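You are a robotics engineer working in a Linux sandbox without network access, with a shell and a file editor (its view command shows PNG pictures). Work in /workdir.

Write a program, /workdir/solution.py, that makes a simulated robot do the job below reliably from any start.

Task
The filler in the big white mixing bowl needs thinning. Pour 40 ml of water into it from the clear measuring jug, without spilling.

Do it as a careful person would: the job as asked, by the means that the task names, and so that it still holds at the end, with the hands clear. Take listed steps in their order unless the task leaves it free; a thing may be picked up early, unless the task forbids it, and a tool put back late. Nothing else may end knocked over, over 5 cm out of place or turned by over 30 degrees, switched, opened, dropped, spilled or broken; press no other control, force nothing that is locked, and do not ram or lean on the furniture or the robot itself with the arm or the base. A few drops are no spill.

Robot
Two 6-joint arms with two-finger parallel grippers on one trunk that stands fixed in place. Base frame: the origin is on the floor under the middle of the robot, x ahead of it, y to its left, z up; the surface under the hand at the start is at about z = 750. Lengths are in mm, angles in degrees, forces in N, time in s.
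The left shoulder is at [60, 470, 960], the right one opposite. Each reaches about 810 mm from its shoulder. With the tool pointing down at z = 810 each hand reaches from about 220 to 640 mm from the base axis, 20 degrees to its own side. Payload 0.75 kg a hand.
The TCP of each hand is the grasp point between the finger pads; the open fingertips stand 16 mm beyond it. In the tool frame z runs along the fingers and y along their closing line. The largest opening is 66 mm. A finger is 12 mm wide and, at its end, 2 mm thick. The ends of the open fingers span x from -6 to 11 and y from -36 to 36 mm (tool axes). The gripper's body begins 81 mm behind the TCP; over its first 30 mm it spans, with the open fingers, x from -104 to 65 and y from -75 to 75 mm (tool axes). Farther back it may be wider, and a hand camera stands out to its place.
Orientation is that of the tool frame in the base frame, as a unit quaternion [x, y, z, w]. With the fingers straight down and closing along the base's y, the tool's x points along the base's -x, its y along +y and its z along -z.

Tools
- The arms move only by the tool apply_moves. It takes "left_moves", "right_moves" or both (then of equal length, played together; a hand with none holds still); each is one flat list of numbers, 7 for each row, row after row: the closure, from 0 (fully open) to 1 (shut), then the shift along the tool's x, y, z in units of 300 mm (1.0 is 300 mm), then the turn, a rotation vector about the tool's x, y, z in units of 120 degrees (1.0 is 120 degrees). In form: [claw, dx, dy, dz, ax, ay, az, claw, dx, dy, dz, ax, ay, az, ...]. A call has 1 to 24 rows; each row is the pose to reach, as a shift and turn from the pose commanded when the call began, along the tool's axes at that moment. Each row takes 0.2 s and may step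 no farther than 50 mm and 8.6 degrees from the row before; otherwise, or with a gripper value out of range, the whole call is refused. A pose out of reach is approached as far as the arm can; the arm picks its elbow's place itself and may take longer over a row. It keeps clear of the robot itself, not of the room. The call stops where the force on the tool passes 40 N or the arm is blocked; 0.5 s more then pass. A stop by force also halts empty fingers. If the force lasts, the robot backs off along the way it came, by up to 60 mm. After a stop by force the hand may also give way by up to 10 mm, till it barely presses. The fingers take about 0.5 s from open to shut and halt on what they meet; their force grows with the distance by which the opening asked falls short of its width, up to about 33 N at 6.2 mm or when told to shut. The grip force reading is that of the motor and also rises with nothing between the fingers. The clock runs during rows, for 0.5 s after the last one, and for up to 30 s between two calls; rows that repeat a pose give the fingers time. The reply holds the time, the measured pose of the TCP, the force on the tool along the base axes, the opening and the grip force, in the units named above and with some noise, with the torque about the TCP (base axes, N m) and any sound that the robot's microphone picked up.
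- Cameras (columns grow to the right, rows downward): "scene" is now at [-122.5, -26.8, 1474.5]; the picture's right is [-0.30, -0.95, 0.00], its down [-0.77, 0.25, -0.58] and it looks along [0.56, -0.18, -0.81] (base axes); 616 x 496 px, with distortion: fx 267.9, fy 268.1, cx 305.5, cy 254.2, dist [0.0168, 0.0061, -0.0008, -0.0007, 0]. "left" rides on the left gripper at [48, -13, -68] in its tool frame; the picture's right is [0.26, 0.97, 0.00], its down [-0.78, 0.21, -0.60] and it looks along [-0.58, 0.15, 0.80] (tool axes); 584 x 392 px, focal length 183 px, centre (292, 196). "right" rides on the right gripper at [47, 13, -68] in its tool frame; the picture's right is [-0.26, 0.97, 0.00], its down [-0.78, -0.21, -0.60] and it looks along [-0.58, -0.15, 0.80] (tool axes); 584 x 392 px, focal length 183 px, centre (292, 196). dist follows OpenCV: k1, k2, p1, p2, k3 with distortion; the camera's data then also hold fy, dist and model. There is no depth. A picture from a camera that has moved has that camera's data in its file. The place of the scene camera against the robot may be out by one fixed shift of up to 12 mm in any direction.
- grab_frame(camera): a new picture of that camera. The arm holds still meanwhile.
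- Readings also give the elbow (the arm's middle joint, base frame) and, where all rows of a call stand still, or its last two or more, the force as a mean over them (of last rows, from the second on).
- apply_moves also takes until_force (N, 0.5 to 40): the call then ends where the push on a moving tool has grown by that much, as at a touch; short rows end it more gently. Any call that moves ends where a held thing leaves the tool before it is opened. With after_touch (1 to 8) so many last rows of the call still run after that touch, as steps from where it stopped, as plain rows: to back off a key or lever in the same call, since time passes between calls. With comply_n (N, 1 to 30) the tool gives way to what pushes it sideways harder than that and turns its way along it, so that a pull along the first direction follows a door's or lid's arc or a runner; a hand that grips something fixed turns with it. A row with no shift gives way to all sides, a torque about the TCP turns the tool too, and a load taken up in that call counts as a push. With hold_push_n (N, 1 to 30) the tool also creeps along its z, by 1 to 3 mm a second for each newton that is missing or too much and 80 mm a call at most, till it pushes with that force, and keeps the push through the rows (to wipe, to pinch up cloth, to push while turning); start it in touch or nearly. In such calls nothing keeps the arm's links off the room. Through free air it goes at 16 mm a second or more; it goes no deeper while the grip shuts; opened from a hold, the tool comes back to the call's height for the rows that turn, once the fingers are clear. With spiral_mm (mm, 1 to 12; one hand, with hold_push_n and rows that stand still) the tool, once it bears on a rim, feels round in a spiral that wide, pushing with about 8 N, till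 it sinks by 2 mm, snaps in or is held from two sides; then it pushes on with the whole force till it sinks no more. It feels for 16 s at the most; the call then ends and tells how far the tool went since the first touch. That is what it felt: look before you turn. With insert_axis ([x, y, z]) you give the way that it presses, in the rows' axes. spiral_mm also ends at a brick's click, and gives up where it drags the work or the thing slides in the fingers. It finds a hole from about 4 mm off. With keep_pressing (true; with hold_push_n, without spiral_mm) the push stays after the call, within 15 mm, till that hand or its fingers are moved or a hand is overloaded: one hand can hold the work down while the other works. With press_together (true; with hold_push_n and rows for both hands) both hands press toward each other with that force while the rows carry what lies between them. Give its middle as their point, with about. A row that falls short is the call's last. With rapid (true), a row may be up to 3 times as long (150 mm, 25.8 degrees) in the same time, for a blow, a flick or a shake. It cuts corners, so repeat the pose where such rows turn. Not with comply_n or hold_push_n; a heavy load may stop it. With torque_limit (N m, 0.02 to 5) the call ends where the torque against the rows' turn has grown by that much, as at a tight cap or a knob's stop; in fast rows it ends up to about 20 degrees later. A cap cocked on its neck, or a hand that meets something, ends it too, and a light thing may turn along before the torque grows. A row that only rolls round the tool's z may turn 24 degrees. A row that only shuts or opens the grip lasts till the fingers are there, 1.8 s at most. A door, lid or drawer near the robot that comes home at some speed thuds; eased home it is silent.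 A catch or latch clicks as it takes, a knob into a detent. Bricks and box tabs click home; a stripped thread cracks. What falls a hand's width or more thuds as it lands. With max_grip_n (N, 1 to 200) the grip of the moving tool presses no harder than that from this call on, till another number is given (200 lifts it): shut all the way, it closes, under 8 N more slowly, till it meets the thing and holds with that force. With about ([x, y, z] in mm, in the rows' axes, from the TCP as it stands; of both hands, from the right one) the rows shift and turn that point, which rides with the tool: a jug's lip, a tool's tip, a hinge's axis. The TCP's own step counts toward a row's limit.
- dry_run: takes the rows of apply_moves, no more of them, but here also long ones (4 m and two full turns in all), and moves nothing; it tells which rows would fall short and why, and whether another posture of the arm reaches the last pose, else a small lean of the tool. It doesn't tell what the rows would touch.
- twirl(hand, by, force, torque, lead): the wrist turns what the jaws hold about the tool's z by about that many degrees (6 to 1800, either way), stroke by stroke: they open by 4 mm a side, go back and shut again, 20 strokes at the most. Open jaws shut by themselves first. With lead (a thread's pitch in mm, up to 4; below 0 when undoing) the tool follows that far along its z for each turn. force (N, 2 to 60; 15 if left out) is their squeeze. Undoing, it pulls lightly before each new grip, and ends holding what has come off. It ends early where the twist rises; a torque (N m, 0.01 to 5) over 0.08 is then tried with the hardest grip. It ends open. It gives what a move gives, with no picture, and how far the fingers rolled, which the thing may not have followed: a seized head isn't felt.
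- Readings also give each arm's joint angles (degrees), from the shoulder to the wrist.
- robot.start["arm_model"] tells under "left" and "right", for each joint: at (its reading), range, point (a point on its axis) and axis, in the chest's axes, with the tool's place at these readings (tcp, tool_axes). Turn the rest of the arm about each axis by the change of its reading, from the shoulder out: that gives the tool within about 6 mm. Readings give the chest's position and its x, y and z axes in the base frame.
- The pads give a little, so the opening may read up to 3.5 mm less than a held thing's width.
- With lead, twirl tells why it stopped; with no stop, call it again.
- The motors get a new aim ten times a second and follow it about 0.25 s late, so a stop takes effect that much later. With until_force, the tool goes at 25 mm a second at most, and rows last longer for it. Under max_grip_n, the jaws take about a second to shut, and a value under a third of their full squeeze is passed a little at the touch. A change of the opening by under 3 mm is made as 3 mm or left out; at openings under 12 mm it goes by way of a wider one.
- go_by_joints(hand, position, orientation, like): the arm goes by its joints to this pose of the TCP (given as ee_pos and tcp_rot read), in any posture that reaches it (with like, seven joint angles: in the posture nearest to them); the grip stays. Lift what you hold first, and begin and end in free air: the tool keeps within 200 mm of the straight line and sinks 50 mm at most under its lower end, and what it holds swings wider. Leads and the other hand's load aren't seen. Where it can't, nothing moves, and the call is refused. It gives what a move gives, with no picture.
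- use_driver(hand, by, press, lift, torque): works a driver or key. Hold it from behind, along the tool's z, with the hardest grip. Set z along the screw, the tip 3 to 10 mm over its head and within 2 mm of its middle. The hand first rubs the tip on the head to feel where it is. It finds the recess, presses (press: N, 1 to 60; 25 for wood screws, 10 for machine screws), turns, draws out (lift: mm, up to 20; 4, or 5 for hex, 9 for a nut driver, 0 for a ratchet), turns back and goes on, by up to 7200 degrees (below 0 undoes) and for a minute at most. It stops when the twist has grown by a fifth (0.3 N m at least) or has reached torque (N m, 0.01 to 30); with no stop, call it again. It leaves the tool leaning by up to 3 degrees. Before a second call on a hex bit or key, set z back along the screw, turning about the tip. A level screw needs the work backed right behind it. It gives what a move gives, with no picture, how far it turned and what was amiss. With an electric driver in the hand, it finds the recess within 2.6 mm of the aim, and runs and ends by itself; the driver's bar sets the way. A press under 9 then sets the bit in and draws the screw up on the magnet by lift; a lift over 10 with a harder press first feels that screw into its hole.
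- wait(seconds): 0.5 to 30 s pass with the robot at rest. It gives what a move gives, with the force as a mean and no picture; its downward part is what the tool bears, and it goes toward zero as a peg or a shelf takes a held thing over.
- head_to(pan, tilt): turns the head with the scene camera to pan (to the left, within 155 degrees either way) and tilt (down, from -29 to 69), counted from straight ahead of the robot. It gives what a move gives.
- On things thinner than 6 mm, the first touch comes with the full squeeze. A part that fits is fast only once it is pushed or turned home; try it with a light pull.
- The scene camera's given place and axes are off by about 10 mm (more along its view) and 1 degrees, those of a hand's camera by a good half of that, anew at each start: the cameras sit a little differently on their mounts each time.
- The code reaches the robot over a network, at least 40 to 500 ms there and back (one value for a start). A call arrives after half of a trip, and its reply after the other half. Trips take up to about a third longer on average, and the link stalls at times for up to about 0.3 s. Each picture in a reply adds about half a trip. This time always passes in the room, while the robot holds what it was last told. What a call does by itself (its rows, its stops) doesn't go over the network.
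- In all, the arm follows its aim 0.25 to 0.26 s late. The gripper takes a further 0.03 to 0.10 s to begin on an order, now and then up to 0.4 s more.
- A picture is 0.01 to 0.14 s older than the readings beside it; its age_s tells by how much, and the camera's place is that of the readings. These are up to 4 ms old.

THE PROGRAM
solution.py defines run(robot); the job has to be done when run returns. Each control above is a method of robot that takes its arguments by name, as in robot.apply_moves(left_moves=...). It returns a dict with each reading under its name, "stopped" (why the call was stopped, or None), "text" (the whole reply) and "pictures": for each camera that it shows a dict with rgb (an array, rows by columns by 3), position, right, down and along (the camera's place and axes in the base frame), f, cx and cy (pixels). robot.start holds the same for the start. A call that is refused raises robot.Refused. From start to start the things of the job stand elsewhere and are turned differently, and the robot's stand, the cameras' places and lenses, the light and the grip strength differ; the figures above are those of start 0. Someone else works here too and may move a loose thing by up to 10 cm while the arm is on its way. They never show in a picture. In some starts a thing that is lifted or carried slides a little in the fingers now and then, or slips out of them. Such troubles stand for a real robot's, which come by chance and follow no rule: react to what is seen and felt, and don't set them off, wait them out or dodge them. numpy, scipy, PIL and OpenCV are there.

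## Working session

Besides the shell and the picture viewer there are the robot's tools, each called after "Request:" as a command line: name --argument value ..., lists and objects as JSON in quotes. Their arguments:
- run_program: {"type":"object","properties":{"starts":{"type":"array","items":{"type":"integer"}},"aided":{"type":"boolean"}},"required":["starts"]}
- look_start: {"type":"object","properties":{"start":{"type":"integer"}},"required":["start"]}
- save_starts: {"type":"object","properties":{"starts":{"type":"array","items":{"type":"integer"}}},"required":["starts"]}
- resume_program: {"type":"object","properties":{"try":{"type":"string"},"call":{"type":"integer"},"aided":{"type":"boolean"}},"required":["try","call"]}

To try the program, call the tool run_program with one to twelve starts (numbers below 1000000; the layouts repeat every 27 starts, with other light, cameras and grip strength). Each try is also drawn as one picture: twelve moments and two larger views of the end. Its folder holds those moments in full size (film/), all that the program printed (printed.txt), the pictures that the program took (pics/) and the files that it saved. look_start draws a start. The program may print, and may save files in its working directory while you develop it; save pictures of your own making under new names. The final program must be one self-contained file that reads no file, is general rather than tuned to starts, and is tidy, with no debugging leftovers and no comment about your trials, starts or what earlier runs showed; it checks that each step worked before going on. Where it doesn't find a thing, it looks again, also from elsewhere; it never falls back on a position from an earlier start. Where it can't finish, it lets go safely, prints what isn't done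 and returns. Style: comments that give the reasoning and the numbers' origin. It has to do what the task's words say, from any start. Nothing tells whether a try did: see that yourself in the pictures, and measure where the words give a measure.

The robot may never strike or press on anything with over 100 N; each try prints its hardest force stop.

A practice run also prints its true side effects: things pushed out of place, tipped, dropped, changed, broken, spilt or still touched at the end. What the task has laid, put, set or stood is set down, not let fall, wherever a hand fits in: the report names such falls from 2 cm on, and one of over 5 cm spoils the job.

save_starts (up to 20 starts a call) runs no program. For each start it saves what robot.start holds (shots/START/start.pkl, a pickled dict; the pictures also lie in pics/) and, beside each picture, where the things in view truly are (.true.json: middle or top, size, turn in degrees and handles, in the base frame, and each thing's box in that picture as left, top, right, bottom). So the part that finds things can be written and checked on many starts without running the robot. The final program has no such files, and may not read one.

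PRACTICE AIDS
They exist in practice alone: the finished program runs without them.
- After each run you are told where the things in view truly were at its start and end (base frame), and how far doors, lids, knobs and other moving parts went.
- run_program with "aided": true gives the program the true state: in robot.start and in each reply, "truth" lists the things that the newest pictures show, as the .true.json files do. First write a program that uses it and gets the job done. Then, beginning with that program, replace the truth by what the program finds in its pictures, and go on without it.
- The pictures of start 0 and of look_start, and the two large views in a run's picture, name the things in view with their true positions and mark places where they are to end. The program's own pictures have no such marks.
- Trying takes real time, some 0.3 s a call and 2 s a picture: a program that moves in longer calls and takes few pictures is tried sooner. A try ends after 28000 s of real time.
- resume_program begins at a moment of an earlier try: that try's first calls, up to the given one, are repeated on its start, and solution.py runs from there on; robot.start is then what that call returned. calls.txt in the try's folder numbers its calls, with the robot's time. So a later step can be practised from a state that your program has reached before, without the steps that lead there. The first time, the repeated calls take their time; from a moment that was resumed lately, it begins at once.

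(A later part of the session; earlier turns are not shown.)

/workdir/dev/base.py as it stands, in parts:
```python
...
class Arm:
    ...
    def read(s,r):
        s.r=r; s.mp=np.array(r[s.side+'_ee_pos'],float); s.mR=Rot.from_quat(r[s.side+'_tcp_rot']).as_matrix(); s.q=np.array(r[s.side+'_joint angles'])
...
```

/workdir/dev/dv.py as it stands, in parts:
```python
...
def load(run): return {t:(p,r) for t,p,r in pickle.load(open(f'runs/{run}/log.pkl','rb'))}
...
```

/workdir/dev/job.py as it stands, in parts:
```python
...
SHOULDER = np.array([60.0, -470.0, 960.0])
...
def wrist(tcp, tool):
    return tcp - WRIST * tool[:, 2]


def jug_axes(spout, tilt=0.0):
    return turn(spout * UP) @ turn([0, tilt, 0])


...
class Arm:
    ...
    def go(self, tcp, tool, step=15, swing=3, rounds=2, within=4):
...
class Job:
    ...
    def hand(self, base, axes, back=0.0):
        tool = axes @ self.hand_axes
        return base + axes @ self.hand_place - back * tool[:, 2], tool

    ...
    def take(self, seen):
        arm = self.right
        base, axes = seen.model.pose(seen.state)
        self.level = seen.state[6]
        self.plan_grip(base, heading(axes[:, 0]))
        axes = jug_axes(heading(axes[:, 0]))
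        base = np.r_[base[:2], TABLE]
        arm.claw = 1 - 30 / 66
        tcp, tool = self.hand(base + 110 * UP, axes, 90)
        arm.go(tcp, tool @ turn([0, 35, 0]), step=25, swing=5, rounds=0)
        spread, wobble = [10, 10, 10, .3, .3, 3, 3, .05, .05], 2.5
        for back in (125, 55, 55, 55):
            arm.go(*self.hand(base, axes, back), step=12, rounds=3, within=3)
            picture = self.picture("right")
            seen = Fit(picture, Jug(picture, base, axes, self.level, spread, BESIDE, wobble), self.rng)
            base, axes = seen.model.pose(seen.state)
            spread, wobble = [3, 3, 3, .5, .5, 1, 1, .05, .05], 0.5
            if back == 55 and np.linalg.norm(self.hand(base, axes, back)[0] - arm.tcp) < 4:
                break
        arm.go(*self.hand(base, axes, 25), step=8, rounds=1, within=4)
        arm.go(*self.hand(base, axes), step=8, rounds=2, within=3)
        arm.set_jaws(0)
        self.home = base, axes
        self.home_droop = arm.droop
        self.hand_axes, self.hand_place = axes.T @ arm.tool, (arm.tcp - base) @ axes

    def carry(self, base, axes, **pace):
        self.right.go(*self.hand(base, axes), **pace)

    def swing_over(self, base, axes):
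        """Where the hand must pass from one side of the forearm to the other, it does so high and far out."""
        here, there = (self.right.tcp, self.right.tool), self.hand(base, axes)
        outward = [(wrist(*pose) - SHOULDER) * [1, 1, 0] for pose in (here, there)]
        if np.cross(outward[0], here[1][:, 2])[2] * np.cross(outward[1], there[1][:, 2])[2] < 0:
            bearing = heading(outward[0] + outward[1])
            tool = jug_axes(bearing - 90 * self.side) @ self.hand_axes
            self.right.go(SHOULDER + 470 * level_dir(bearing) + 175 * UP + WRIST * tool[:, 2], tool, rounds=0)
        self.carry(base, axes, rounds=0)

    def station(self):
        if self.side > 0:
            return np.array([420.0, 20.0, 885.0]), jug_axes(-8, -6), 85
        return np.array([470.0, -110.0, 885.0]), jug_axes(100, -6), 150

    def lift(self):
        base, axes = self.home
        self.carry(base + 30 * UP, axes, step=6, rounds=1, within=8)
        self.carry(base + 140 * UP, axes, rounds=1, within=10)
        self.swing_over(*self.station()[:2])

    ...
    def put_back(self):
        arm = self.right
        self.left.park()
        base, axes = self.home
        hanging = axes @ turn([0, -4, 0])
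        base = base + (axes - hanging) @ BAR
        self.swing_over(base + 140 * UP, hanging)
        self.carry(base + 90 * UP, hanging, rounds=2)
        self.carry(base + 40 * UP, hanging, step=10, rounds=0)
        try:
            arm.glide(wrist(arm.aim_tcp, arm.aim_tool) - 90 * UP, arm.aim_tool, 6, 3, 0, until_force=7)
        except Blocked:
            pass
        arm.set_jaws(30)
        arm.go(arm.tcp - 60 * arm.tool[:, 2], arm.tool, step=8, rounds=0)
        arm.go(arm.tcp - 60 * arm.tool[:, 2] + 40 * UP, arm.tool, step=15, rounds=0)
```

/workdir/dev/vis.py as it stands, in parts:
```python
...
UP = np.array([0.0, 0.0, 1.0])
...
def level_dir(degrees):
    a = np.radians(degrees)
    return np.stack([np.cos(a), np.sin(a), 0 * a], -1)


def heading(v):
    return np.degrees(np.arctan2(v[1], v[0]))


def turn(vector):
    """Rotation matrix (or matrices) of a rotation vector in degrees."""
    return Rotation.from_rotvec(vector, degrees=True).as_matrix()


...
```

```bash
cd /workdir && cat dev/paths.py dev/mock.py dev/an.py dev/base.py
```

```text
import sys,json,glob,types,numpy as np
sys.path.insert(0,'/workdir'); import solution as S, pickle
from scipy.spatial.transform import Rotation as R
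B={}; exec(open('dev/base.py').read(),B)
class Robot:
    def __init__(s,n):
        s.start=pickle.load(open(f'shots/{n}/start.pkl','rb')); s.r={k:v for k,v in s.start.items() if k!='pictures'}; s.tr={'left':[],'right':[]}; s.tag=''
    def apply_moves(s,**k):
        for side in('left','right'):
            if side+'_moves' in k:
                Q=R.from_quat(s.r[side+'_tcp_rot']); p=np.array(s.r[side+'_ee_pos'])
                for row in np.reshape(k[side+'_moves'],(-1,7)):
                    P=p+Q.apply(row[1:4]*300); q=Q*R.from_rotvec(row[4:]*120,degrees=True); sol=B['ik'](side,P,q.as_matrix()); s.tr[side].append((s.tag,sol[0] if sol else np.full(6,np.nan)))
                s.r[side+'_ee_pos']=P; s.r[side+'_tcp_rot']=q.as_quat(); s.r[side+'_gripper_width']=max(66*(1-row[0]),8)
        return dict(s.r,stopped=None)
    def wait(s,seconds): return dict(s.r,stopped=None)
class F:
    def __init__(s,pic,model,*a,**k): s.model=model; s.state=model.expected; s.merit=99
S.Fit=F; S.Job.picture=lambda s,c: types.SimpleNamespace(eye=np.zeros(3))
for n in range(27):
    T={}
    for f in glob.glob(f'shots/{n}/pics/*.true.json'):
        d=json.load(open(f)); d=d if isinstance(d,list) else d.get('things',d)
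        for t in d: T[t['name']]=t
    j=T['measuring jug']; base=np.array(j['centre'])-11.5*S.level_dir(j['yaw']); base[2]=750
    r=Robot(n); job=S.Job(r); job.bowl=np.r_[T['plastic mixing bowl']['centre'][:2],831]; a=job.right
    job.left.park(); a.park(); a.look_from(base+70*S.UP,200,55,290,off=17); r.tag='take'
    job.take(F(0,S.Jug(job.picture(0),base,S.jug_axes(j['yaw']+180),35,np.ones(9),[]))); r.tag='lift'; job.lift(); job.gauge(); r.tag='pour'
    for t,u in ((15,40),(45,30),(55,0),(68,0),(50,35),(15,40)): a.go(*job.pour_pose(t,u))
    job.gauge(); r.tag='back'; job.put_back(); out=''
    for tag in ('take','lift','pour','back'):
        q=np.array([q for t,q in r.tr['right'] if t==tag]); out+=f' {tag} j4>{q[:,2].min():.0f} j5<{np.abs(q[:,3]).max():.0f} j6>{q[:,4].min():.0f} j7<{np.abs(q[:,5]).max():.0f}'
    q=np.array([q for t,q in r.tr['left']])
    print(n,job.side,round(job.short),out,*(['L',q.min(0).round(),q.max(0).round()] if n in(1,2) else []))
import pickle,sys,os,numpy as np
from scipy.spatial.transform import Rotation as R
sys.path.insert(0,'/workdir'); import solution
L={t:p for t,p,r in pickle.load(open('runs/006_start1/log.pkl','rb'))}
class Robot:
    class Refused(Exception): pass
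    def __init__(s):
        s.start=pickle.load(open('shots/1/start.pkl','rb')); s.r={k:v for k,v in s.start.items() if k!='pictures'}
    def apply_moves(s,**k):
        for side in('left','right'):
            if side+'_moves' in k:
                rows=np.reshape(k[side+'_moves'],(-1,7)); d=np.diff(np.vstack([np.zeros(7),rows]),axis=0)
                assert len(rows)<=24 and np.linalg.norm(d[:,1:4],axis=1).max()*300<=50 and np.linalg.norm(d[:,4:],axis=1).max()*120<=8.6
                row=rows[-1]; Q=R.from_quat(s.r[side+'_tcp_rot']); s.r[side+'_ee_pos']=s.r[side+'_ee_pos']+Q.apply(row[1:4]*300); s.r[side+'_tcp_rot']=(Q*R.from_rotvec(row[4:]*120,degrees=True)).as_quat()
                s.r[side+'_gripper_width']=max(66*(1-row[0]),9.6); s.r['time']+=len(rows)*.2+.7
        return dict(s.r,stopped=None)
    def wait(s,seconds): s.r['time']+=seconds; return dict(s.r,stopped=None)
    def head_to(s,**k): return dict(s.r,stopped=None)
    def grab_frame(s,camera):
        if camera=='scene': return {'pictures':{camera:L['scene']}}
        Q=R.from_quat(s.r[camera+'_tcp_rot']); p=dict(L['over']); p.update(position=s.r[camera+'_ee_pos']+Q.apply([47,13,-68]),right=Q.apply([-.26,.97,0]),down=Q.apply([-.78,-.21,-.6]),along=Q.apply([-.58,-.15,.8]))
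        return {'pictures':{camera:p},'truth':[{'name':'jug','centre':[300,0,822]}]}
os.makedirs('/tmp/mock',exist_ok=True); r=Robot(); os.chdir('/tmp/mock'); solution.run(r); print('mock ok',r.r['time'])
exec(open('dev/dv.py').read())
exec(open('dev/job.py').read())
np.set_printoptions(precision=1)
def getlog(run):
    L=pickle.load(open(f'runs/{run}/log.pkl','rb')); return L
def pdata(L,k):
    d=dict(L['pics'][k][1]); d['rgb']=cv2.imdecode(d['rgb'],-1); return d
def fitpic(L,f):
    pic=Picture(pdata(L,f['pic']),gap=3 if L['pics'][f['pic']][0]=='scene' else 5); pic.eye,pic.axes=f['eye'],f['cam']
    m=object.__new__(globals()[f['kind']]); vars(m).update(f['model']); m.picture=pic; return pic,m
def vol(h): return np.pi*((47.84+10.03*h/145)**3-(47.84+10.03*3.67/145)**3)/(3*10.03/145)/1000
def inhand(L):
    for k,(c,d,i) in enumerate(L['pics']):
        j=truth(i)
        if j and i['right_gripper_width']<20:
            P,R=tool(i); print(k,c[0],round(i['time']),(R.T@(np.array(j['centre'])-P)).round(),j.get('tilt'),j['yaw'],j['foot_top_z'][0],i['right_gripper_width'],end=' | ' if k%2 else '\n')
    print()
def fits(L,where=None):
    for n,f in enumerate(L['fits']):
        if where and f['where'] not in where: continue
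        print(n,f['pic'],f['where'],L['pics'][f['pic']][0][0],f['kind'],(f['state']-f['model']['expected']),f['state'][6:].round(2).tolist() if f['kind']=='Jug' else '',round(f['merit']))
def calls(L,a,b,side='right'):
    for n,(name,w,r) in list(enumerate(L['calls']))[a:b]:
        if name!='grab_frame': print(n+1,name[:5],round(r['time']),np.array(r[side+'_ee_pos']),np.array(r[side+'_joint angles'])[[0,1,3,4,5,6]].round(),np.array(r[side+'_wrist_force']).round(),r[side+'_gripper_width'],(r['stopped'] or '')[:50])
def overlay(L,ns,n=4,size=440,**k):
    show([draw(*fitpic(L,L['fits'][i]),L['fits'][i]['state'],size=size,text=str(i),flip=L['pics'][L['fits'][i]['pic']][0]!='scene',**k) for i in ns],n=n)
def raw(L,ks,n=3):
    show([cv2.putText(cv2.cvtColor(pdata(L,k)['rgb'],cv2.COLOR_RGB2BGR)[::-1,::-1].copy(),str(k),(5,20),0,.7,(0,255,255),2) for k in ks],n=n)
import numpy as np, cv2, pickle, time
from scipy.spatial.transform import Rotation as Rot
np.set_printoptions(precision=2, suppress=True, linewidth=160)
def unit(v):
    v=np.asarray(v,float); return v/np.linalg.norm(v)
def rot(axis,deg): return Rot.from_rotvec(unit(axis)*np.radians(deg)).as_matrix()
UP=np.array([0,0,1.])
def hd(deg): return np.array([np.cos(np.radians(deg)),np.sin(np.radians(deg)),0.])
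def frame(z,x):
    z=unit(z); x=unit(np.asarray(x,float)-z*np.dot(x,z)); return np.column_stack([x,np.cross(z,x),z])
class Stop(Exception): pass
class Arm:
    def __init__(s,robot,side):
        s.robot=robot; s.side=side; s.read(robot.start); s.p,s.R=s.mp.copy(),s.mR.copy(); s.claw=0.
    def read(s,r):
        s.r=r; s.mp=np.array(r[s.side+'_ee_pos'],float); s.mR=Rot.from_quat(r[s.side+'_tcp_rot']).as_matrix(); s.q=np.array(r[s.side+'_joint angles'])
    def rows(s,poses,**kw):
        out=[]
        for p,R,c in poses:
            out+= [c]+list(s.R.T@(p-s.p)/300)+list(np.degrees(Rot.from_matrix(s.R.T@R).as_rotvec())/120)
        r=s.robot.apply_moves(**{s.side+'_moves':[float(v) for v in out]},**kw)
        s.read(r); s.p,s.R,s.claw=poses[-1]
        if getattr(s,'verbose',0): print(len(poses),s.mp,'F',np.array(r[s.side+'_wrist_force']),'q',s.q[[0,1,3,4,5,6]],'e',s.mp-s.p)
        if r['stopped']:
            print('STOP',r['stopped'][:60]); s.p,s.R=s.mp.copy(),s.mR.copy(); raise Stop()
        return r
    def move(s,p=None,R=None,claw=None,step=30,turn=6,hold=0,**kw):
        p=s.p if p is None else np.array(p,float); R=s.R if R is None else R; claw=s.claw if claw is None else claw
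        rv=Rot.from_matrix(s.R.T@R).as_rotvec()
        n=int(max(1,np.ceil(np.linalg.norm(p-s.p)/step),np.ceil(np.degrees(np.linalg.norm(rv))/turn)))
        poses=[(s.p+(p-s.p)*k/n,s.R@Rot.from_rotvec(rv*k/n).as_matrix(),claw) for k in range(1,n+1)]
        poses+=[poses[-1]]*hold
        for i in range(0,len(poses),24): r=s.rows(poses[i:i+24],**kw)
        return r
    def err(s):
        return s.mp-s.p, np.degrees(Rot.from_matrix(s.mR@s.R.T).as_rotvec())
def ik(side,p,R):
    """both wrist solutions (j1,j2,j4,j5,j6,j7), or [] if out of reach"""
    sg=1 if side=='right' else -1
    w=p-199.8*R[:,2]-np.array([60,-470*sg,960.])
    h=np.degrees(np.arctan2(w[1],w[0])); r=np.hypot(w[0],w[1]); D=np.hypot(r,w[2]); a,b=305.9,300.
    c=(D*D-a*a-b*b)/(2*a*b)
    if c>=1: return []
    e=np.arccos(c); up=np.arctan2(r,w[2])-np.arctan2(b*np.sin(e),a+b*np.cos(e))
    j2=np.degrees(up)-11.31; j4=np.degrees(e)+11.31
    F=rot(UP,h)@rot([0,1,0],j2+j4)      # forearm frame, z along forearm
    M=F.T@R
    out=[]
    j5,j6,j7=Rot.from_matrix(M).as_euler('ZYZ',degrees=True)
    wrap=lambda x:(x+180)%360-180
    for q in ((j5,j6,j7),(wrap(j5+180),-j6,wrap(j7+180))):
        out.append(np.array([h*sg,j2,j4,q[0]*sg,q[1],q[2]*sg]))
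    return out
LIM=np.array([[-175,175],[-104,70],[2,178],[-175,175],[-105,126],[-175,175.]])
def jugR(spout_heading,tilt=0): return rot(UP,spout_heading)@rot([0,1,0],tilt)
def heading(v): return np.degrees(np.arctan2(v[1],v[0]))
CAM={'left':np.array([48,-13,-68.]),'right':np.array([47,13,-68.])}
def look_pose(side,eye,target,off=14,xdir=-UP):
    """tool pose with the camera at eye, target 'off' degrees from tool z toward -x"""
    F=frame(np.asarray(target,float)-eye,xdir); R=F@rot([0,1,0],off)
    return np.asarray(eye,float)-R@CAM[side],R
class Log:
    def __init__(s,robot): s.robot=robot; s.items=[]
    def snap(s,cam,tag,arm=None):
        r=s.robot.grab_frame(camera=cam)
        info={'truth':r.get('truth')}
        if arm is not None: info.update({k:v for k,v in arm.r.items() if k not in('pictures','truth')}); info['cmd']=(arm.p,arm.R)
        s.items.append((tag,dict(r['pictures'][cam]),info)); pickle.dump(s.items,open('log.pkl','wb'))
        j=[t for t in r.get('truth') or [] if 'jug' in t['name']]
        return j[0] if j else None
def servo(A,p,R,step=15,turn=3,n=2):
    """go to the pose by the readings; keeps the command offset"""
    off=getattr(A,'off',np.zeros(3)); Ro=getattr(A,'Ro',np.eye(3))
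    A.move(p+off,Ro@R,step=step,turn=turn,hold=2)
    for i in range(n):
        e=p-A.mp; w=Rot.from_matrix(R@A.mR.T).as_rotvec()
        if np.linalg.norm(e)<5 and np.degrees(np.linalg.norm(w))<1: break
        off=off+0.8*e; Ro=Rot.from_rotvec(0.8*w).as_matrix()@Ro
        A.move(p+off,Ro@R,step=5,turn=1,hold=2)
    A.off,A.Ro=off,Ro
class Soft:
    """wrist-centre servo"""
    def __init__(s,A): s.A=A; s.sync()
    def wr(s,p,R): return p-199.8*R[:,2]
    def sync(s):
        A=s.A; s.dW=s.wr(A.p,A.R)-s.wr(A.mp,A.mR); s.Ro=A.R@A.mR.T
    def cmd(s,W,R,step,turn,hold=0):
        A=s.A; W0=s.wr(A.p,A.R); R0=A.R; rv=Rot.from_matrix(R0.T@R).as_rotvec()
        n=int(max(1,np.ceil(np.linalg.norm(W-W0)/step),np.ceil(np.degrees(np.linalg.norm(rv))/turn)))
        poses=[]
        for k in range(1,n+1):
            Rk=R0@Rot.from_rotvec(rv*k/n).as_matrix(); poses.append((W0+(W-W0)*k/n+199.8*Rk[:,2],Rk,A.claw))
        poses+=[poses[-1]]*hold
        for i in range(0,len(poses),24): A.rows(poses[i:i+24])
    def go(s,p,R,step=15,turn=3,n=1,tol=5):
        A=s.A; W=s.wr(p,R); s.cmd(W+s.dW,s.Ro@R,step,turn,1)
        for i in range(n):
            e=W-s.wr(A.mp,A.mR); w=Rot.from_matrix(R@A.mR.T).as_rotvec()
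            if np.linalg.norm(e)<tol and np.degrees(np.linalg.norm(w))<1: break
            s.dW=s.dW+0.8*e; s.Ro=Rot.from_rotvec(0.8*w).as_matrix()@s.Ro
            s.cmd(W+s.dW,s.Ro@R,5,1,1)
```

```bash
cd /workdir && cat dev/dv.py && time python dev/paths.py
```

```text
import pickle,sys,time,json,glob
exec(open('dev/vis.py').read())
np.set_printoptions(precision=2, suppress=True, linewidth=170)
from scipy.optimize import least_squares
def load(run): return {t:(p,r) for t,p,r in pickle.load(open(f'runs/{run}/log.pkl','rb'))}
S6=[f'006_start{s}' for s in (1,2,4,7,11,14,15,18,21,23,25,26)]
def tool(i,side='right'): return np.array(i[side+'_ee_pos'],float),Rotation.from_quat(i[side+'_tcp_rot']).as_matrix()
def show(ims,name='dev/m.png',n=3):
    ims=list(ims)
    while len(ims)%n: ims.append(np.zeros_like(ims[0]))
    cv2.imwrite(name,np.vstack([np.hstack(ims[i:i+n]) for i in range(0,len(ims),n)]))
COL={'bright':(0,0,255),'finger':(0,255,255),'dark':(0,255,255),'line':(0,255,0),'blue':(255,0,255),'tint':(0,128,255),'red':(255,255,0)}
def draw(pic,model,state,size=480,box=None,flip=True,enh=False,text='',dots=True):
    o=model.outline(pic,state); uv,n=normals(pic,model,state,o); H,W=pic.rgb.shape[:2]
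    if box is None:
        a=uv[(uv[:,0]>0)&(uv[:,0]<W)&(uv[:,1]>0)&(uv[:,1]<H)]
        if len(a)<2: a=np.array([[0,0],[W,H]])
        c=(a.min(0)+a.max(0))/2; h=(a.max(0)-a.min(0)).max()/2+8
    else: c=np.array(box[:2]); h=box[2]
    s=size/(2*h)*(-1 if flip else 1); M=np.array([[s,0,size/2-s*c[0]],[0,s,size/2-s*c[1]]])
    im=cv2.warpAffine(cv2.cvtColor(pic.rgb,cv2.COLOR_RGB2BGR),M,(size,size),flags=cv2.INTER_CUBIC)
    if enh: im=np.clip(128+2.5*(im.astype(np.float32)-cv2.GaussianBlur(im,(0,0),25)),0,255).astype(np.uint8)
    for q,cue in zip(uv@M[:,:2].T+M[:,2],o.cues):
        if dots and np.abs(q).max()<5000: cv2.circle(im,(int(q[0]*16),int(q[1]*16)),20,COL[cue],-1,cv2.LINE_AA,4)
    cv2.putText(im,text,(4,16),0,0.55,(0,0,255),2)
    return im
def truth(i,name='jug'):
    j=[t for t in i['truth'] or [] if name in t['name']]
    return j[0] if j else None
def jaxes(spout,tilt=0): return turn(UP*spout)@turn([0,tilt,0])
def jtruth(i):
    j=truth(i); R=jaxes(j['yaw']+180); return np.array(j['centre'])-R@[-11.5,0,72.5],R
def mount(p,i,rng):
    pic=Picture(p); m=Fingers(pic,*tool(i),i['right_gripper_width'])
    return refine(pic,m,search(pic,m,m.expected,m.prior,rng,blurs=(8,8,6,6,4,4,3,3,2,2,1.3,1.3)),(3,2,1,1))[0]
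0 1 0  take j4>64 j5<75 j6>61 j7<120 lift j4>76 j5<97 j6>10 j7<119 pour j4>64 j5<97 j6>20 j7<114 back j4>74 j5<93 j6>10 j7<121
1 1 0  take j4>73 j5<84 j6>52 j7<124 lift j4>80 j5<97 j6>10 j7<122 pour j4>74 j5<97 j6>20 j7<114 back j4>80 j5<93 j6>10 j7<125 L [ 18. -14.  60.  -0.  45. -92.] [ 60.  30. 101.  49. 100.  60.]
2 -1 0  take j4>108 j5<114 j6>46 j7<156 lift j4>118 j5<113 j6>24 j7<154 pour j4>82 j5<106 j6>24 j7<127 back j4>120 j5<124 j6>25 j7<171 L [ 18. -14.  48. -40.  34.  18.] [ 69.  43. 101.   0. 105.  64.]
3 -1 0  take j4>102 j5<121 j6>39 j7<155 lift j4>118 j5<120 j6>24 j7<153 pour j4>74 j5<106 j6>24 j7<127 back j4>119 j5<131 j6>25 j7<170
4 1 0  take j4>112 j5<114 j6>44 j7<152 lift j4>80 j5<113 j6>10 j7<150 pour j4>82 j5<97 j6>20 j7<114 back j4>80 j5<116 j6>10 j7<155
5 -1 0  take j4>95 j5<105 j6>48 j7<145 lift j4>116 j5<106 j6>24 j7<144 pour j4>64 j5<106 j6>24 j7<127 back j4>117 j5<114 j6>25 j7<160
6 1 0  take j4>106 j5<101 j6>51 j7<145 lift j4>80 j5<100 j6>10 j7<144 pour j4>74 j5<97 j6>20 j7<114 back j4>80 j5<104 j6>10 j7<149
7 -1 0  take j4>57 j5<71 j6>68 j7<122 lift j4>77 j5<106 j6>24 j7<127 pour j4>64 j5<106 j6>24 j7<127 back j4>79 j5<102 j6>26 j7<133
8 1 33  take j4>58 j5<81 j6>49 j7<117 lift j4>72 j5<97 j6>10 j7<114 pour j4>61 j5<97 j6>20 j7<114 back j4>70 j5<93 j6>10 j7<118
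9 -1 0  take j4>105 j5<125 j6>37 j7<157 lift j4>118 j5<124 j6>24 j7<156 pour j4>74 j5<106 j6>24 j7<127 back j4>120 j5<135 j6>25 j7<172
10 1 0  take j4>74 j5<80 j6>58 j7<125 lift j4>80 j5<97 j6>10 j7<124 pour j4>74 j5<97 j6>20 j7<114 back j4>80 j5<93 j6>10 j7<126
11 1 33  take j4>82 j5<113 j6>38 j7<143 lift j4>103 j5<112 j6>20 j7<142 pour j4>61 j5<97 j6>20 j7<114 back j4>104 j5<124 j6>22 j7<158
12 -1 0  take j4>85 j5<79 j6>62 j7<136 lift j4>103 j5<106 j6>24 j7<135 pour j4>64 j5<106 j6>24 j7<127 back j4>104 j5<102 j6>26 j7<148
13 -1 0  take j4>103 j5<119 j6>40 j7<153 lift j4>118 j5<118 j6>24 j7<152 pour j4>66 j5<106 j6>23 j7<127 back j4>119 j5<129 j6>25 j7<168
14 -1 0  take j4>93 j5<101 j6>46 j7<137 lift j4>80 j5<106 j6>9 j7<136 pour j4>82 j5<106 j6>24 j7<127 back j4>80 j5<104 j6>9 j7<140
15 1 53  take j4>65 j5<77 j6>60 j7<120 lift j4>78 j5<97 j6>10 j7<119 pour j4>61 j5<97 j6>20 j7<114 back j4>76 j5<92 j6>10 j7<121
16 -1 0  take j4>113 j5<126 j6>40 j7<161 lift j4>118 j5<126 j6>24 j7<160 pour j4>82 j5<106 j6>24 j7<127 back j4>120 j5<136 j6>25 j7<177
17 1 0  take j4>nan j5<nan j6>nan j7<nan lift j4>41 j5<97 j6>10 j7<114 pour j4>64 j5<97 j6>20 j7<114 back j4>37 j5<94 j6>10 j7<109
18 -1 0  take j4>107 j5<81 j6>63 j7<149 lift j4>118 j5<106 j6>24 j7<148 pour j4>74 j5<106 j6>24 j7<127 back j4>119 j5<103 j6>27 j7<163
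19 1 0  take j4>98 j5<88 j6>56 j7<139 lift j4>80 j5<97 j6>10 j7<138 pour j4>82 j5<97 j6>20 j7<114 back j4>80 j5<92 j6>10 j7<141
20 -1 0  take j4>96 j5<79 j6>63 j7<141 lift j4>111 j5<106 j6>24 j7<141 pour j4>74 j5<106 j6>24 j7<127 back j4>112 j5<102 j6>27 j7<154
21 1 36  take j4>41 j5<109 j6>19 j7<124 lift j4>61 j5<97 j6>10 j7<114 pour j4>61 j5<97 j6>20 j7<114 back j4>60 j5<113 j6>10 j7<124
22 1 33  take j4>67 j5<80 j6>55 j7<121 lift j4>79 j5<97 j6>10 j7<119 pour j4>61 j5<97 j6>20 j7<114 back j4>77 j5<92 j6>10 j7<122
23 -1 33  take j4>108 j5<103 j6>52 j7<152 lift j4>118 j5<106 j6>24 j7<151 pour j4>61 j5<106 j6>24 j7<127 back j4>119 j5<113 j6>27 j7<167
24 1 0  take j4>73 j5<80 j6>57 j7<124 lift j4>80 j5<97 j6>10 j7<123 pour j4>66 j5<97 j6>20 j7<114 back j4>80 j5<92 j6>10 j7<125
25 1 9  take j4>81 j5<81 j6>58 j7<129 lift j4>80 j5<97 j6>10 j7<128 pour j4>61 j5<97 j6>20 j7<114 back j4>80 j5<91 j6>10 j7<130
26 -1 0  take j4>79 j5<86 j6>56 j7<133 lift j4>100 j5<106 j6>24 j7<133 pour j4>64 j5<106 j6>24 j7<127 back j4>102 j5<103 j6>26 j7<147
real	0m2.429s
user	0m2.321s
sys	0m0.144s
```

```bash
cd /workdir && python - <<'E'
import json,glob,numpy as np
for n in range(27):
    T={}
    for f in glob.glob(f'shots/{n}/pics/*.true.json'):
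        d=json.load(open(f)); d=d if isinstance(d,list) else d.get('things',d)
        for t in d: T[t['name']]=t
    j=T['measuring jug']; a=np.radians(j['yaw']); base=np.array(j['centre'][:2])-11.5*np.array([np.cos(a),np.sin(a)])
    h=base+94*np.array([np.cos(a),np.sin(a)])
    b=np.array(T['plastic mixing bowl']['centre'][:2])
    print(n,'jug',base.round(),'yaw',j['yaw'],'handle',h.round(),'bowl',b.round(),'d',np.linalg.norm(b-base).round(),{k[:8]:np.array(v['centre']).round().astype(int).tolist() for k,v in T.items() if k not in('measuring jug','plastic mixing bowl')})
E
```

```text
0 jug [327. -62.] yaw 95.0 handle [319.  31.] bowl [625. -94.] d 300.0 {'tub lid': [507, 133, 755]}
1 jug [314. -41.] yaw 109.0 handle [283.  48.] bowl [ 625. -144.] d 328.0 {'tub lid': [507, 83, 755], 'plastic ': [600, 59, 758]}
2 jug [308. -71.] yaw -75.0 handle [ 332. -162.] bowl [ 625. -194.] d 340.0 {'tub lid': [507, 33, 755]}
3 jug [318. -48.] yaw -70.0 handle [ 350. -137.] bowl [ 625. -144.] d 322.0 {'tub lid': [507, 83, 755]}
4 jug [ 322. -170.] yaw 117.0 handle [280. -86.] bowl [ 625. -194.] d 304.0 {'tub lid': [507, 33, 755], 'plastic ': [600, 9, 758]}
5 jug [324. -12.] yaw -76.0 handle [ 347. -103.] bowl [625. -94.] d 312.0 {'tub lid': [507, 133, 755], 'plastic ': [646, 38, 752]}
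6 jug [ 327. -177.] yaw 107.0 handle [300. -87.] bowl [ 625. -144.] d 299.0 {'tub lid': [507, 83, 755], 'plastic ': [600, 59, 758]}
7 jug [343.  88.] yaw -96.0 handle [333.  -5.] bowl [625. -94.] d 336.0 {'tub lid': [507, 133, 755]}
8 jug [376. -20.] yaw 107.0 handle [349.  70.] bowl [675. -94.] d 308.0 {'tub lid': [557, 133, 755]}
9 jug [318. -60.] yaw -69.0 handle [ 352. -148.] bowl [ 625. -144.] d 318.0 {'tub lid': [507, 83, 755], 'plastic ': [646, -12, 752]}
10 jug [312. -73.] yaw 100.0 handle [296.  19.] bowl [ 625. -144.] d 321.0 {'tub lid': [507, 83, 755], 'plastic ': [646, -12, 752]}
11 jug [380.   1.] yaw -176.0 handle [287.  -6.] bowl [675. -94.] d 309.0 {'tub lid': [557, 133, 755], 'plastic ': [650, 109, 758]}
12 jug [330.   6.] yaw -94.0 handle [323. -87.] bowl [625. -94.] d 312.0 {'tub lid': [507, 133, 755]}
13 jug [362. -68.] yaw -76.0 handle [ 385. -159.] bowl [ 675. -194.] d 337.0 {'tub lid': [557, 33, 755]}
14 jug [306. -79.] yaw -3.0 handle [399. -84.] bowl [ 625. -194.] d 339.0 {'tub lid': [507, 33, 755], 'plastic ': [646, -62, 752]}
15 jug [ 424. -142.] yaw 82.0 handle [437. -49.] bowl [ 725. -144.] d 301.0 {'tub lid': [607, 83, 755]}
16 jug [ 322. -104.] yaw -73.0 handle [ 349. -194.] bowl [ 625. -194.] d 316.0 {'tub lid': [507, 33, 755], 'plastic ': [646, -62, 752]}
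17 jug [302.   1.] yaw 89.0 handle [303.  94.] bowl [625. -94.] d 337.0 {'tub lid': [507, 133, 755], 'plastic ': [646, 38, 752]}
18 jug [298. -80.] yaw -96.0 handle [ 288. -173.] bowl [ 625. -144.] d 333.0 {'tub lid': [507, 83, 755], 'plastic ': [600, 59, 758]}
19 jug [ 338. -187.] yaw 93.0 handle [333. -94.] bowl [ 625. -194.] d 287.0 {'tub lid': [507, 33, 755], 'plastic ': [600, 9, 758]}
20 jug [341. -46.] yaw -99.0 handle [ 326. -138.] bowl [ 625. -144.] d 301.0 {'tub lid': [507, 83, 755]}
21 jug [459.  70.] yaw 135.0 handle [393. 136.] bowl [ 693. -120.] d 301.0 {}
22 jug [393. -92.] yaw 94.0 handle [386.   1.] bowl [675. -94.] d 282.0 {'tub lid': [557, 133, 755]}
23 jug [ 396. -133.] yaw -94.0 handle [ 389. -226.] bowl [675. -94.] d 282.0 {'tub lid': [557, 133, 755]}
24 jug [ 374. -106.] yaw 93.0 handle [369. -13.] bowl [ 675. -194.] d 314.0 {'tub lid': [557, 33, 755]}
25 jug [ 392. -169.] yaw 85.0 handle [400. -76.] bowl [ 675. -144.] d 284.0 {'tub lid': [557, 83, 755]}
26 jug [302.  50.] yaw -82.0 handle [315. -43.] bowl [625. -94.] d 353.0 {'tub lid': [507, 133, 755]}
```

```bash
cd /workdir && python - <<'E'
s=open('dev/job.py').read()
s=s.replace('''def jug_axes(spout, tilt=0.0):''','''def drawn_in(tcp, tool, reach=550):
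    """The pose, shifted level toward the right shoulder as far as is needed to keep the wrist within reach."""
    out = wrist(tcp, tool) - SHOULDER
    excess = np.hypot(*out[:2]) - np.sqrt(reach ** 2 - out[2] ** 2)
    return tcp - max(excess, 0) * level_dir(heading(out)), tool


def jug_axes(spout, tilt=0.0):''')
s=s.replace("arm.go(tcp, tool @ turn([0, 35, 0]), step=25, swing=5, rounds=0)","arm.go(*drawn_in(tcp, tool @ turn([0, 35, 0])), step=25, swing=5, rounds=0)")
s=s.replace("self.carry(base + 140 * UP, axes, rounds=1, within=10)","self.right.go(*drawn_in(*self.hand(base + 140 * UP, axes)), rounds=1, within=10)")
s=s.replace("self.swing_over(base + 140 * UP, hanging)","self.swing_over(*drawn_in(*self.hand(base + 140 * UP, hanging)))")
s=s.replace("self.swing_over(*self.station()[:2])","self.swing_over(*self.hand(*self.station()[:2]))")
s=s.replace("def swing_over(self, base, axes):","def swing_over(self, *there):")
s=s.replace("here, there = (self.right.tcp, self.right.tool), self.hand(base, axes)","here = self.right.tcp, self.right.tool")
s=s.replace("        self.carry(base, axes, rounds=0)\n","        self.right.go(*there, rounds=0)\n")
s=s.replace("self.carry(base + 90 * UP, hanging, rounds=2)","self.carry(base + 70 * UP, hanging, rounds=2)")
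open('dev/job.py','w').write(s)
E
cat dev/vis.py dev/job.py dev/debug.py dev/x1.py > solution.py; python dev/paths.py | egrep '^(17|21|7|8|16) '; python dev/mock.py
```

```text
7 -1 0  take j4>57 j5<71 j6>68 j7<122 lift j4>77 j5<106 j6>24 j7<127 pour j4>64 j5<106 j6>24 j7<127 back j4>79 j5<102 j6>26 j7<133
8 1 33  take j4>61 j5<81 j6>49 j7<117 lift j4>72 j5<97 j6>10 j7<114 pour j4>61 j5<97 j6>20 j7<114 back j4>70 j5<93 j6>10 j7<118
16 -1 0  take j4>113 j5<126 j6>40 j7<161 lift j4>118 j5<126 j6>24 j7<160 pour j4>82 j5<106 j6>24 j7<127 back j4>120 j5<136 j6>25 j7<177
17 1 0  take j4>49 j5<65 j6>74 j7<107 lift j4>49 j5<97 j6>10 j7<114 pour j4>64 j5<97 j6>20 j7<114 back j4>43 j5<94 j6>10 j7<109
21 1 36  take j4>45 j5<109 j6>19 j7<124 lift j4>61 j5<97 j6>10 j7<114 pour j4>61 j5<97 j6>20 j7<114 back j4>61 j5<113 j6>10 j7<124
mock ok 308.1000000000002
```

Request:
run_program --starts '[1,2,5,17]' --aided true

```text
start 1: the program ran to its end; ended at 257 s after 129 calls; force stops 0; side effects: none; picture: runs/017_start1/film.png
truly, at the start (base frame, mm): measuring jug middle [310.0, -30.0, 822.0], turned 109.0 degrees; plastic mixing bowl middle [625.0, -144.0, 790.0], turned -90.0 degrees; tub lid middle [507.0, 83.0, 755.0], turned -90.0 degrees; plastic spoon middle [600.0, 59.0, 758.0], turned -72.0 degrees
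truly, at the end (base frame, mm): measuring jug middle [382.0, 26.0, 823.0], turned -155.0 degrees; plastic mixing bowl middle [625.0, -144.0, 791.0], turned -90.0 degrees; tub lid middle [507.0, 83.0, 755.0], turned -90.0 degrees; plastic spoon middle [600.0, 59.0, 758.0], turned -72.0 degrees; plastic drop sheet middle [646.0, -12.0, 752.0], its own corners [[421.0, 338.0, 764.0], [432.0, -359.0, 756.0], [857.0, -352.0, 751.0], [809.0, 333.0, 757.0]], 100% lying open; foam ball middle [705.0, 405.0, 807.0], turned -90.0 degrees; filler tub middle [732.0, 37.0, 786.0], turned -76.0 degrees
[('experiment', 711), ('gauge', 611), ('carry', 586), ('go', 473), ('glide', 469), ('play', 460)] Blocked('the right arm was stopped: stopped in row 17 (right hand): the held thing left the tool; the commanded pose is now the measured one')

start 2: the program ran to its end; ended at 434 s after 218 calls; force stops 0; side effects: none; picture: runs/017_start2/film.png
truly, at the start (base frame, mm): measuring jug middle [311.0, -82.0, 822.0], turned -75.0 degrees; plastic mixing bowl middle [625.0, -194.0, 790.0], turned -90.0 degrees; tub lid middle [507.0, 33.0, 755.0], turned -90.0 degrees
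truly, at the end (base frame, mm): measuring jug middle [274.0, -96.0, 822.0], turned -58.0 degrees; plastic mixing bowl middle [625.0, -194.0, 791.0], turned -90.0 degrees; tub lid middle [507.0, 33.0, 755.0], turned -90.0 degrees; wooden tray middle [525.0, 525.0, 781.0], turned -90.0 degrees; plastic spoon middle [600.0, 9.0, 758.0], turned -72.0 degrees

start 5: the program ran to its end; ended at 370 s after 212 calls; force stops 0; side effects: none; picture: runs/017_start5/film.png
truly, at the start (base frame, mm): measuring jug middle [327.0, -23.0, 822.0], turned -76.0 degrees; plastic mixing bowl middle [625.0, -94.0, 790.0], turned -90.0 degrees; tub lid middle [507.0, 133.0, 755.0], turned -90.0 degrees; plastic spoon middle [600.0, 109.0, 758.0], turned -72.0 degrees; plastic drop sheet middle [646.0, 38.0, 752.0], its own corners [[421.0, 388.0, 764.0], [432.0, -309.0, 756.0], [857.0, -302.0, 751.0], [809.0, 383.0, 757.0]], 100% lying open
truly, at the end (base frame, mm): measuring jug middle [340.0, -11.0, 822.0], turned -75.0 degrees; plastic mixing bowl middle [625.0, -94.0, 791.0], turned -90.0 degrees; tub lid middle [507.0, 133.0, 755.0], turned -90.0 degrees

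start 17: the program ran to its end; ended at 430 s after 228 calls; force stops 0; side effects: none; picture: runs/017_start17/film.png
truly, at the start (base frame, mm): measuring jug middle [302.0, 12.0, 822.0], turned 89.0 degrees; plastic mixing bowl middle [625.0, -94.0, 790.0], turned -90.0 degrees; tub lid middle [507.0, 133.0, 755.0], turned -90.0 degrees; plastic spoon middle [600.0, 109.0, 758.0], turned -72.0 degrees; plastic drop sheet middle [646.0, 38.0, 752.0], its own corners [[421.0, 388.0, 764.0], [432.0, -309.0, 756.0], [857.0, -302.0, 751.0], [809.0, 383.0, 757.0]], 100% lying open
truly, at the end (base frame, mm): measuring jug middle [326.0, 19.0, 822.0], turned 74.0 degrees; plastic mixing bowl middle [625.0, -94.0, 791.0], turned -90.0 degrees; tub lid middle [507.0, 133.0, 755.0], turned -90.0 degrees; plastic spoon middle [600.0, 109.0, 758.0], turned -72.0 degrees; wooden tray middle [525.0, 625.0, 781.0], turned -90.0 degrees
```

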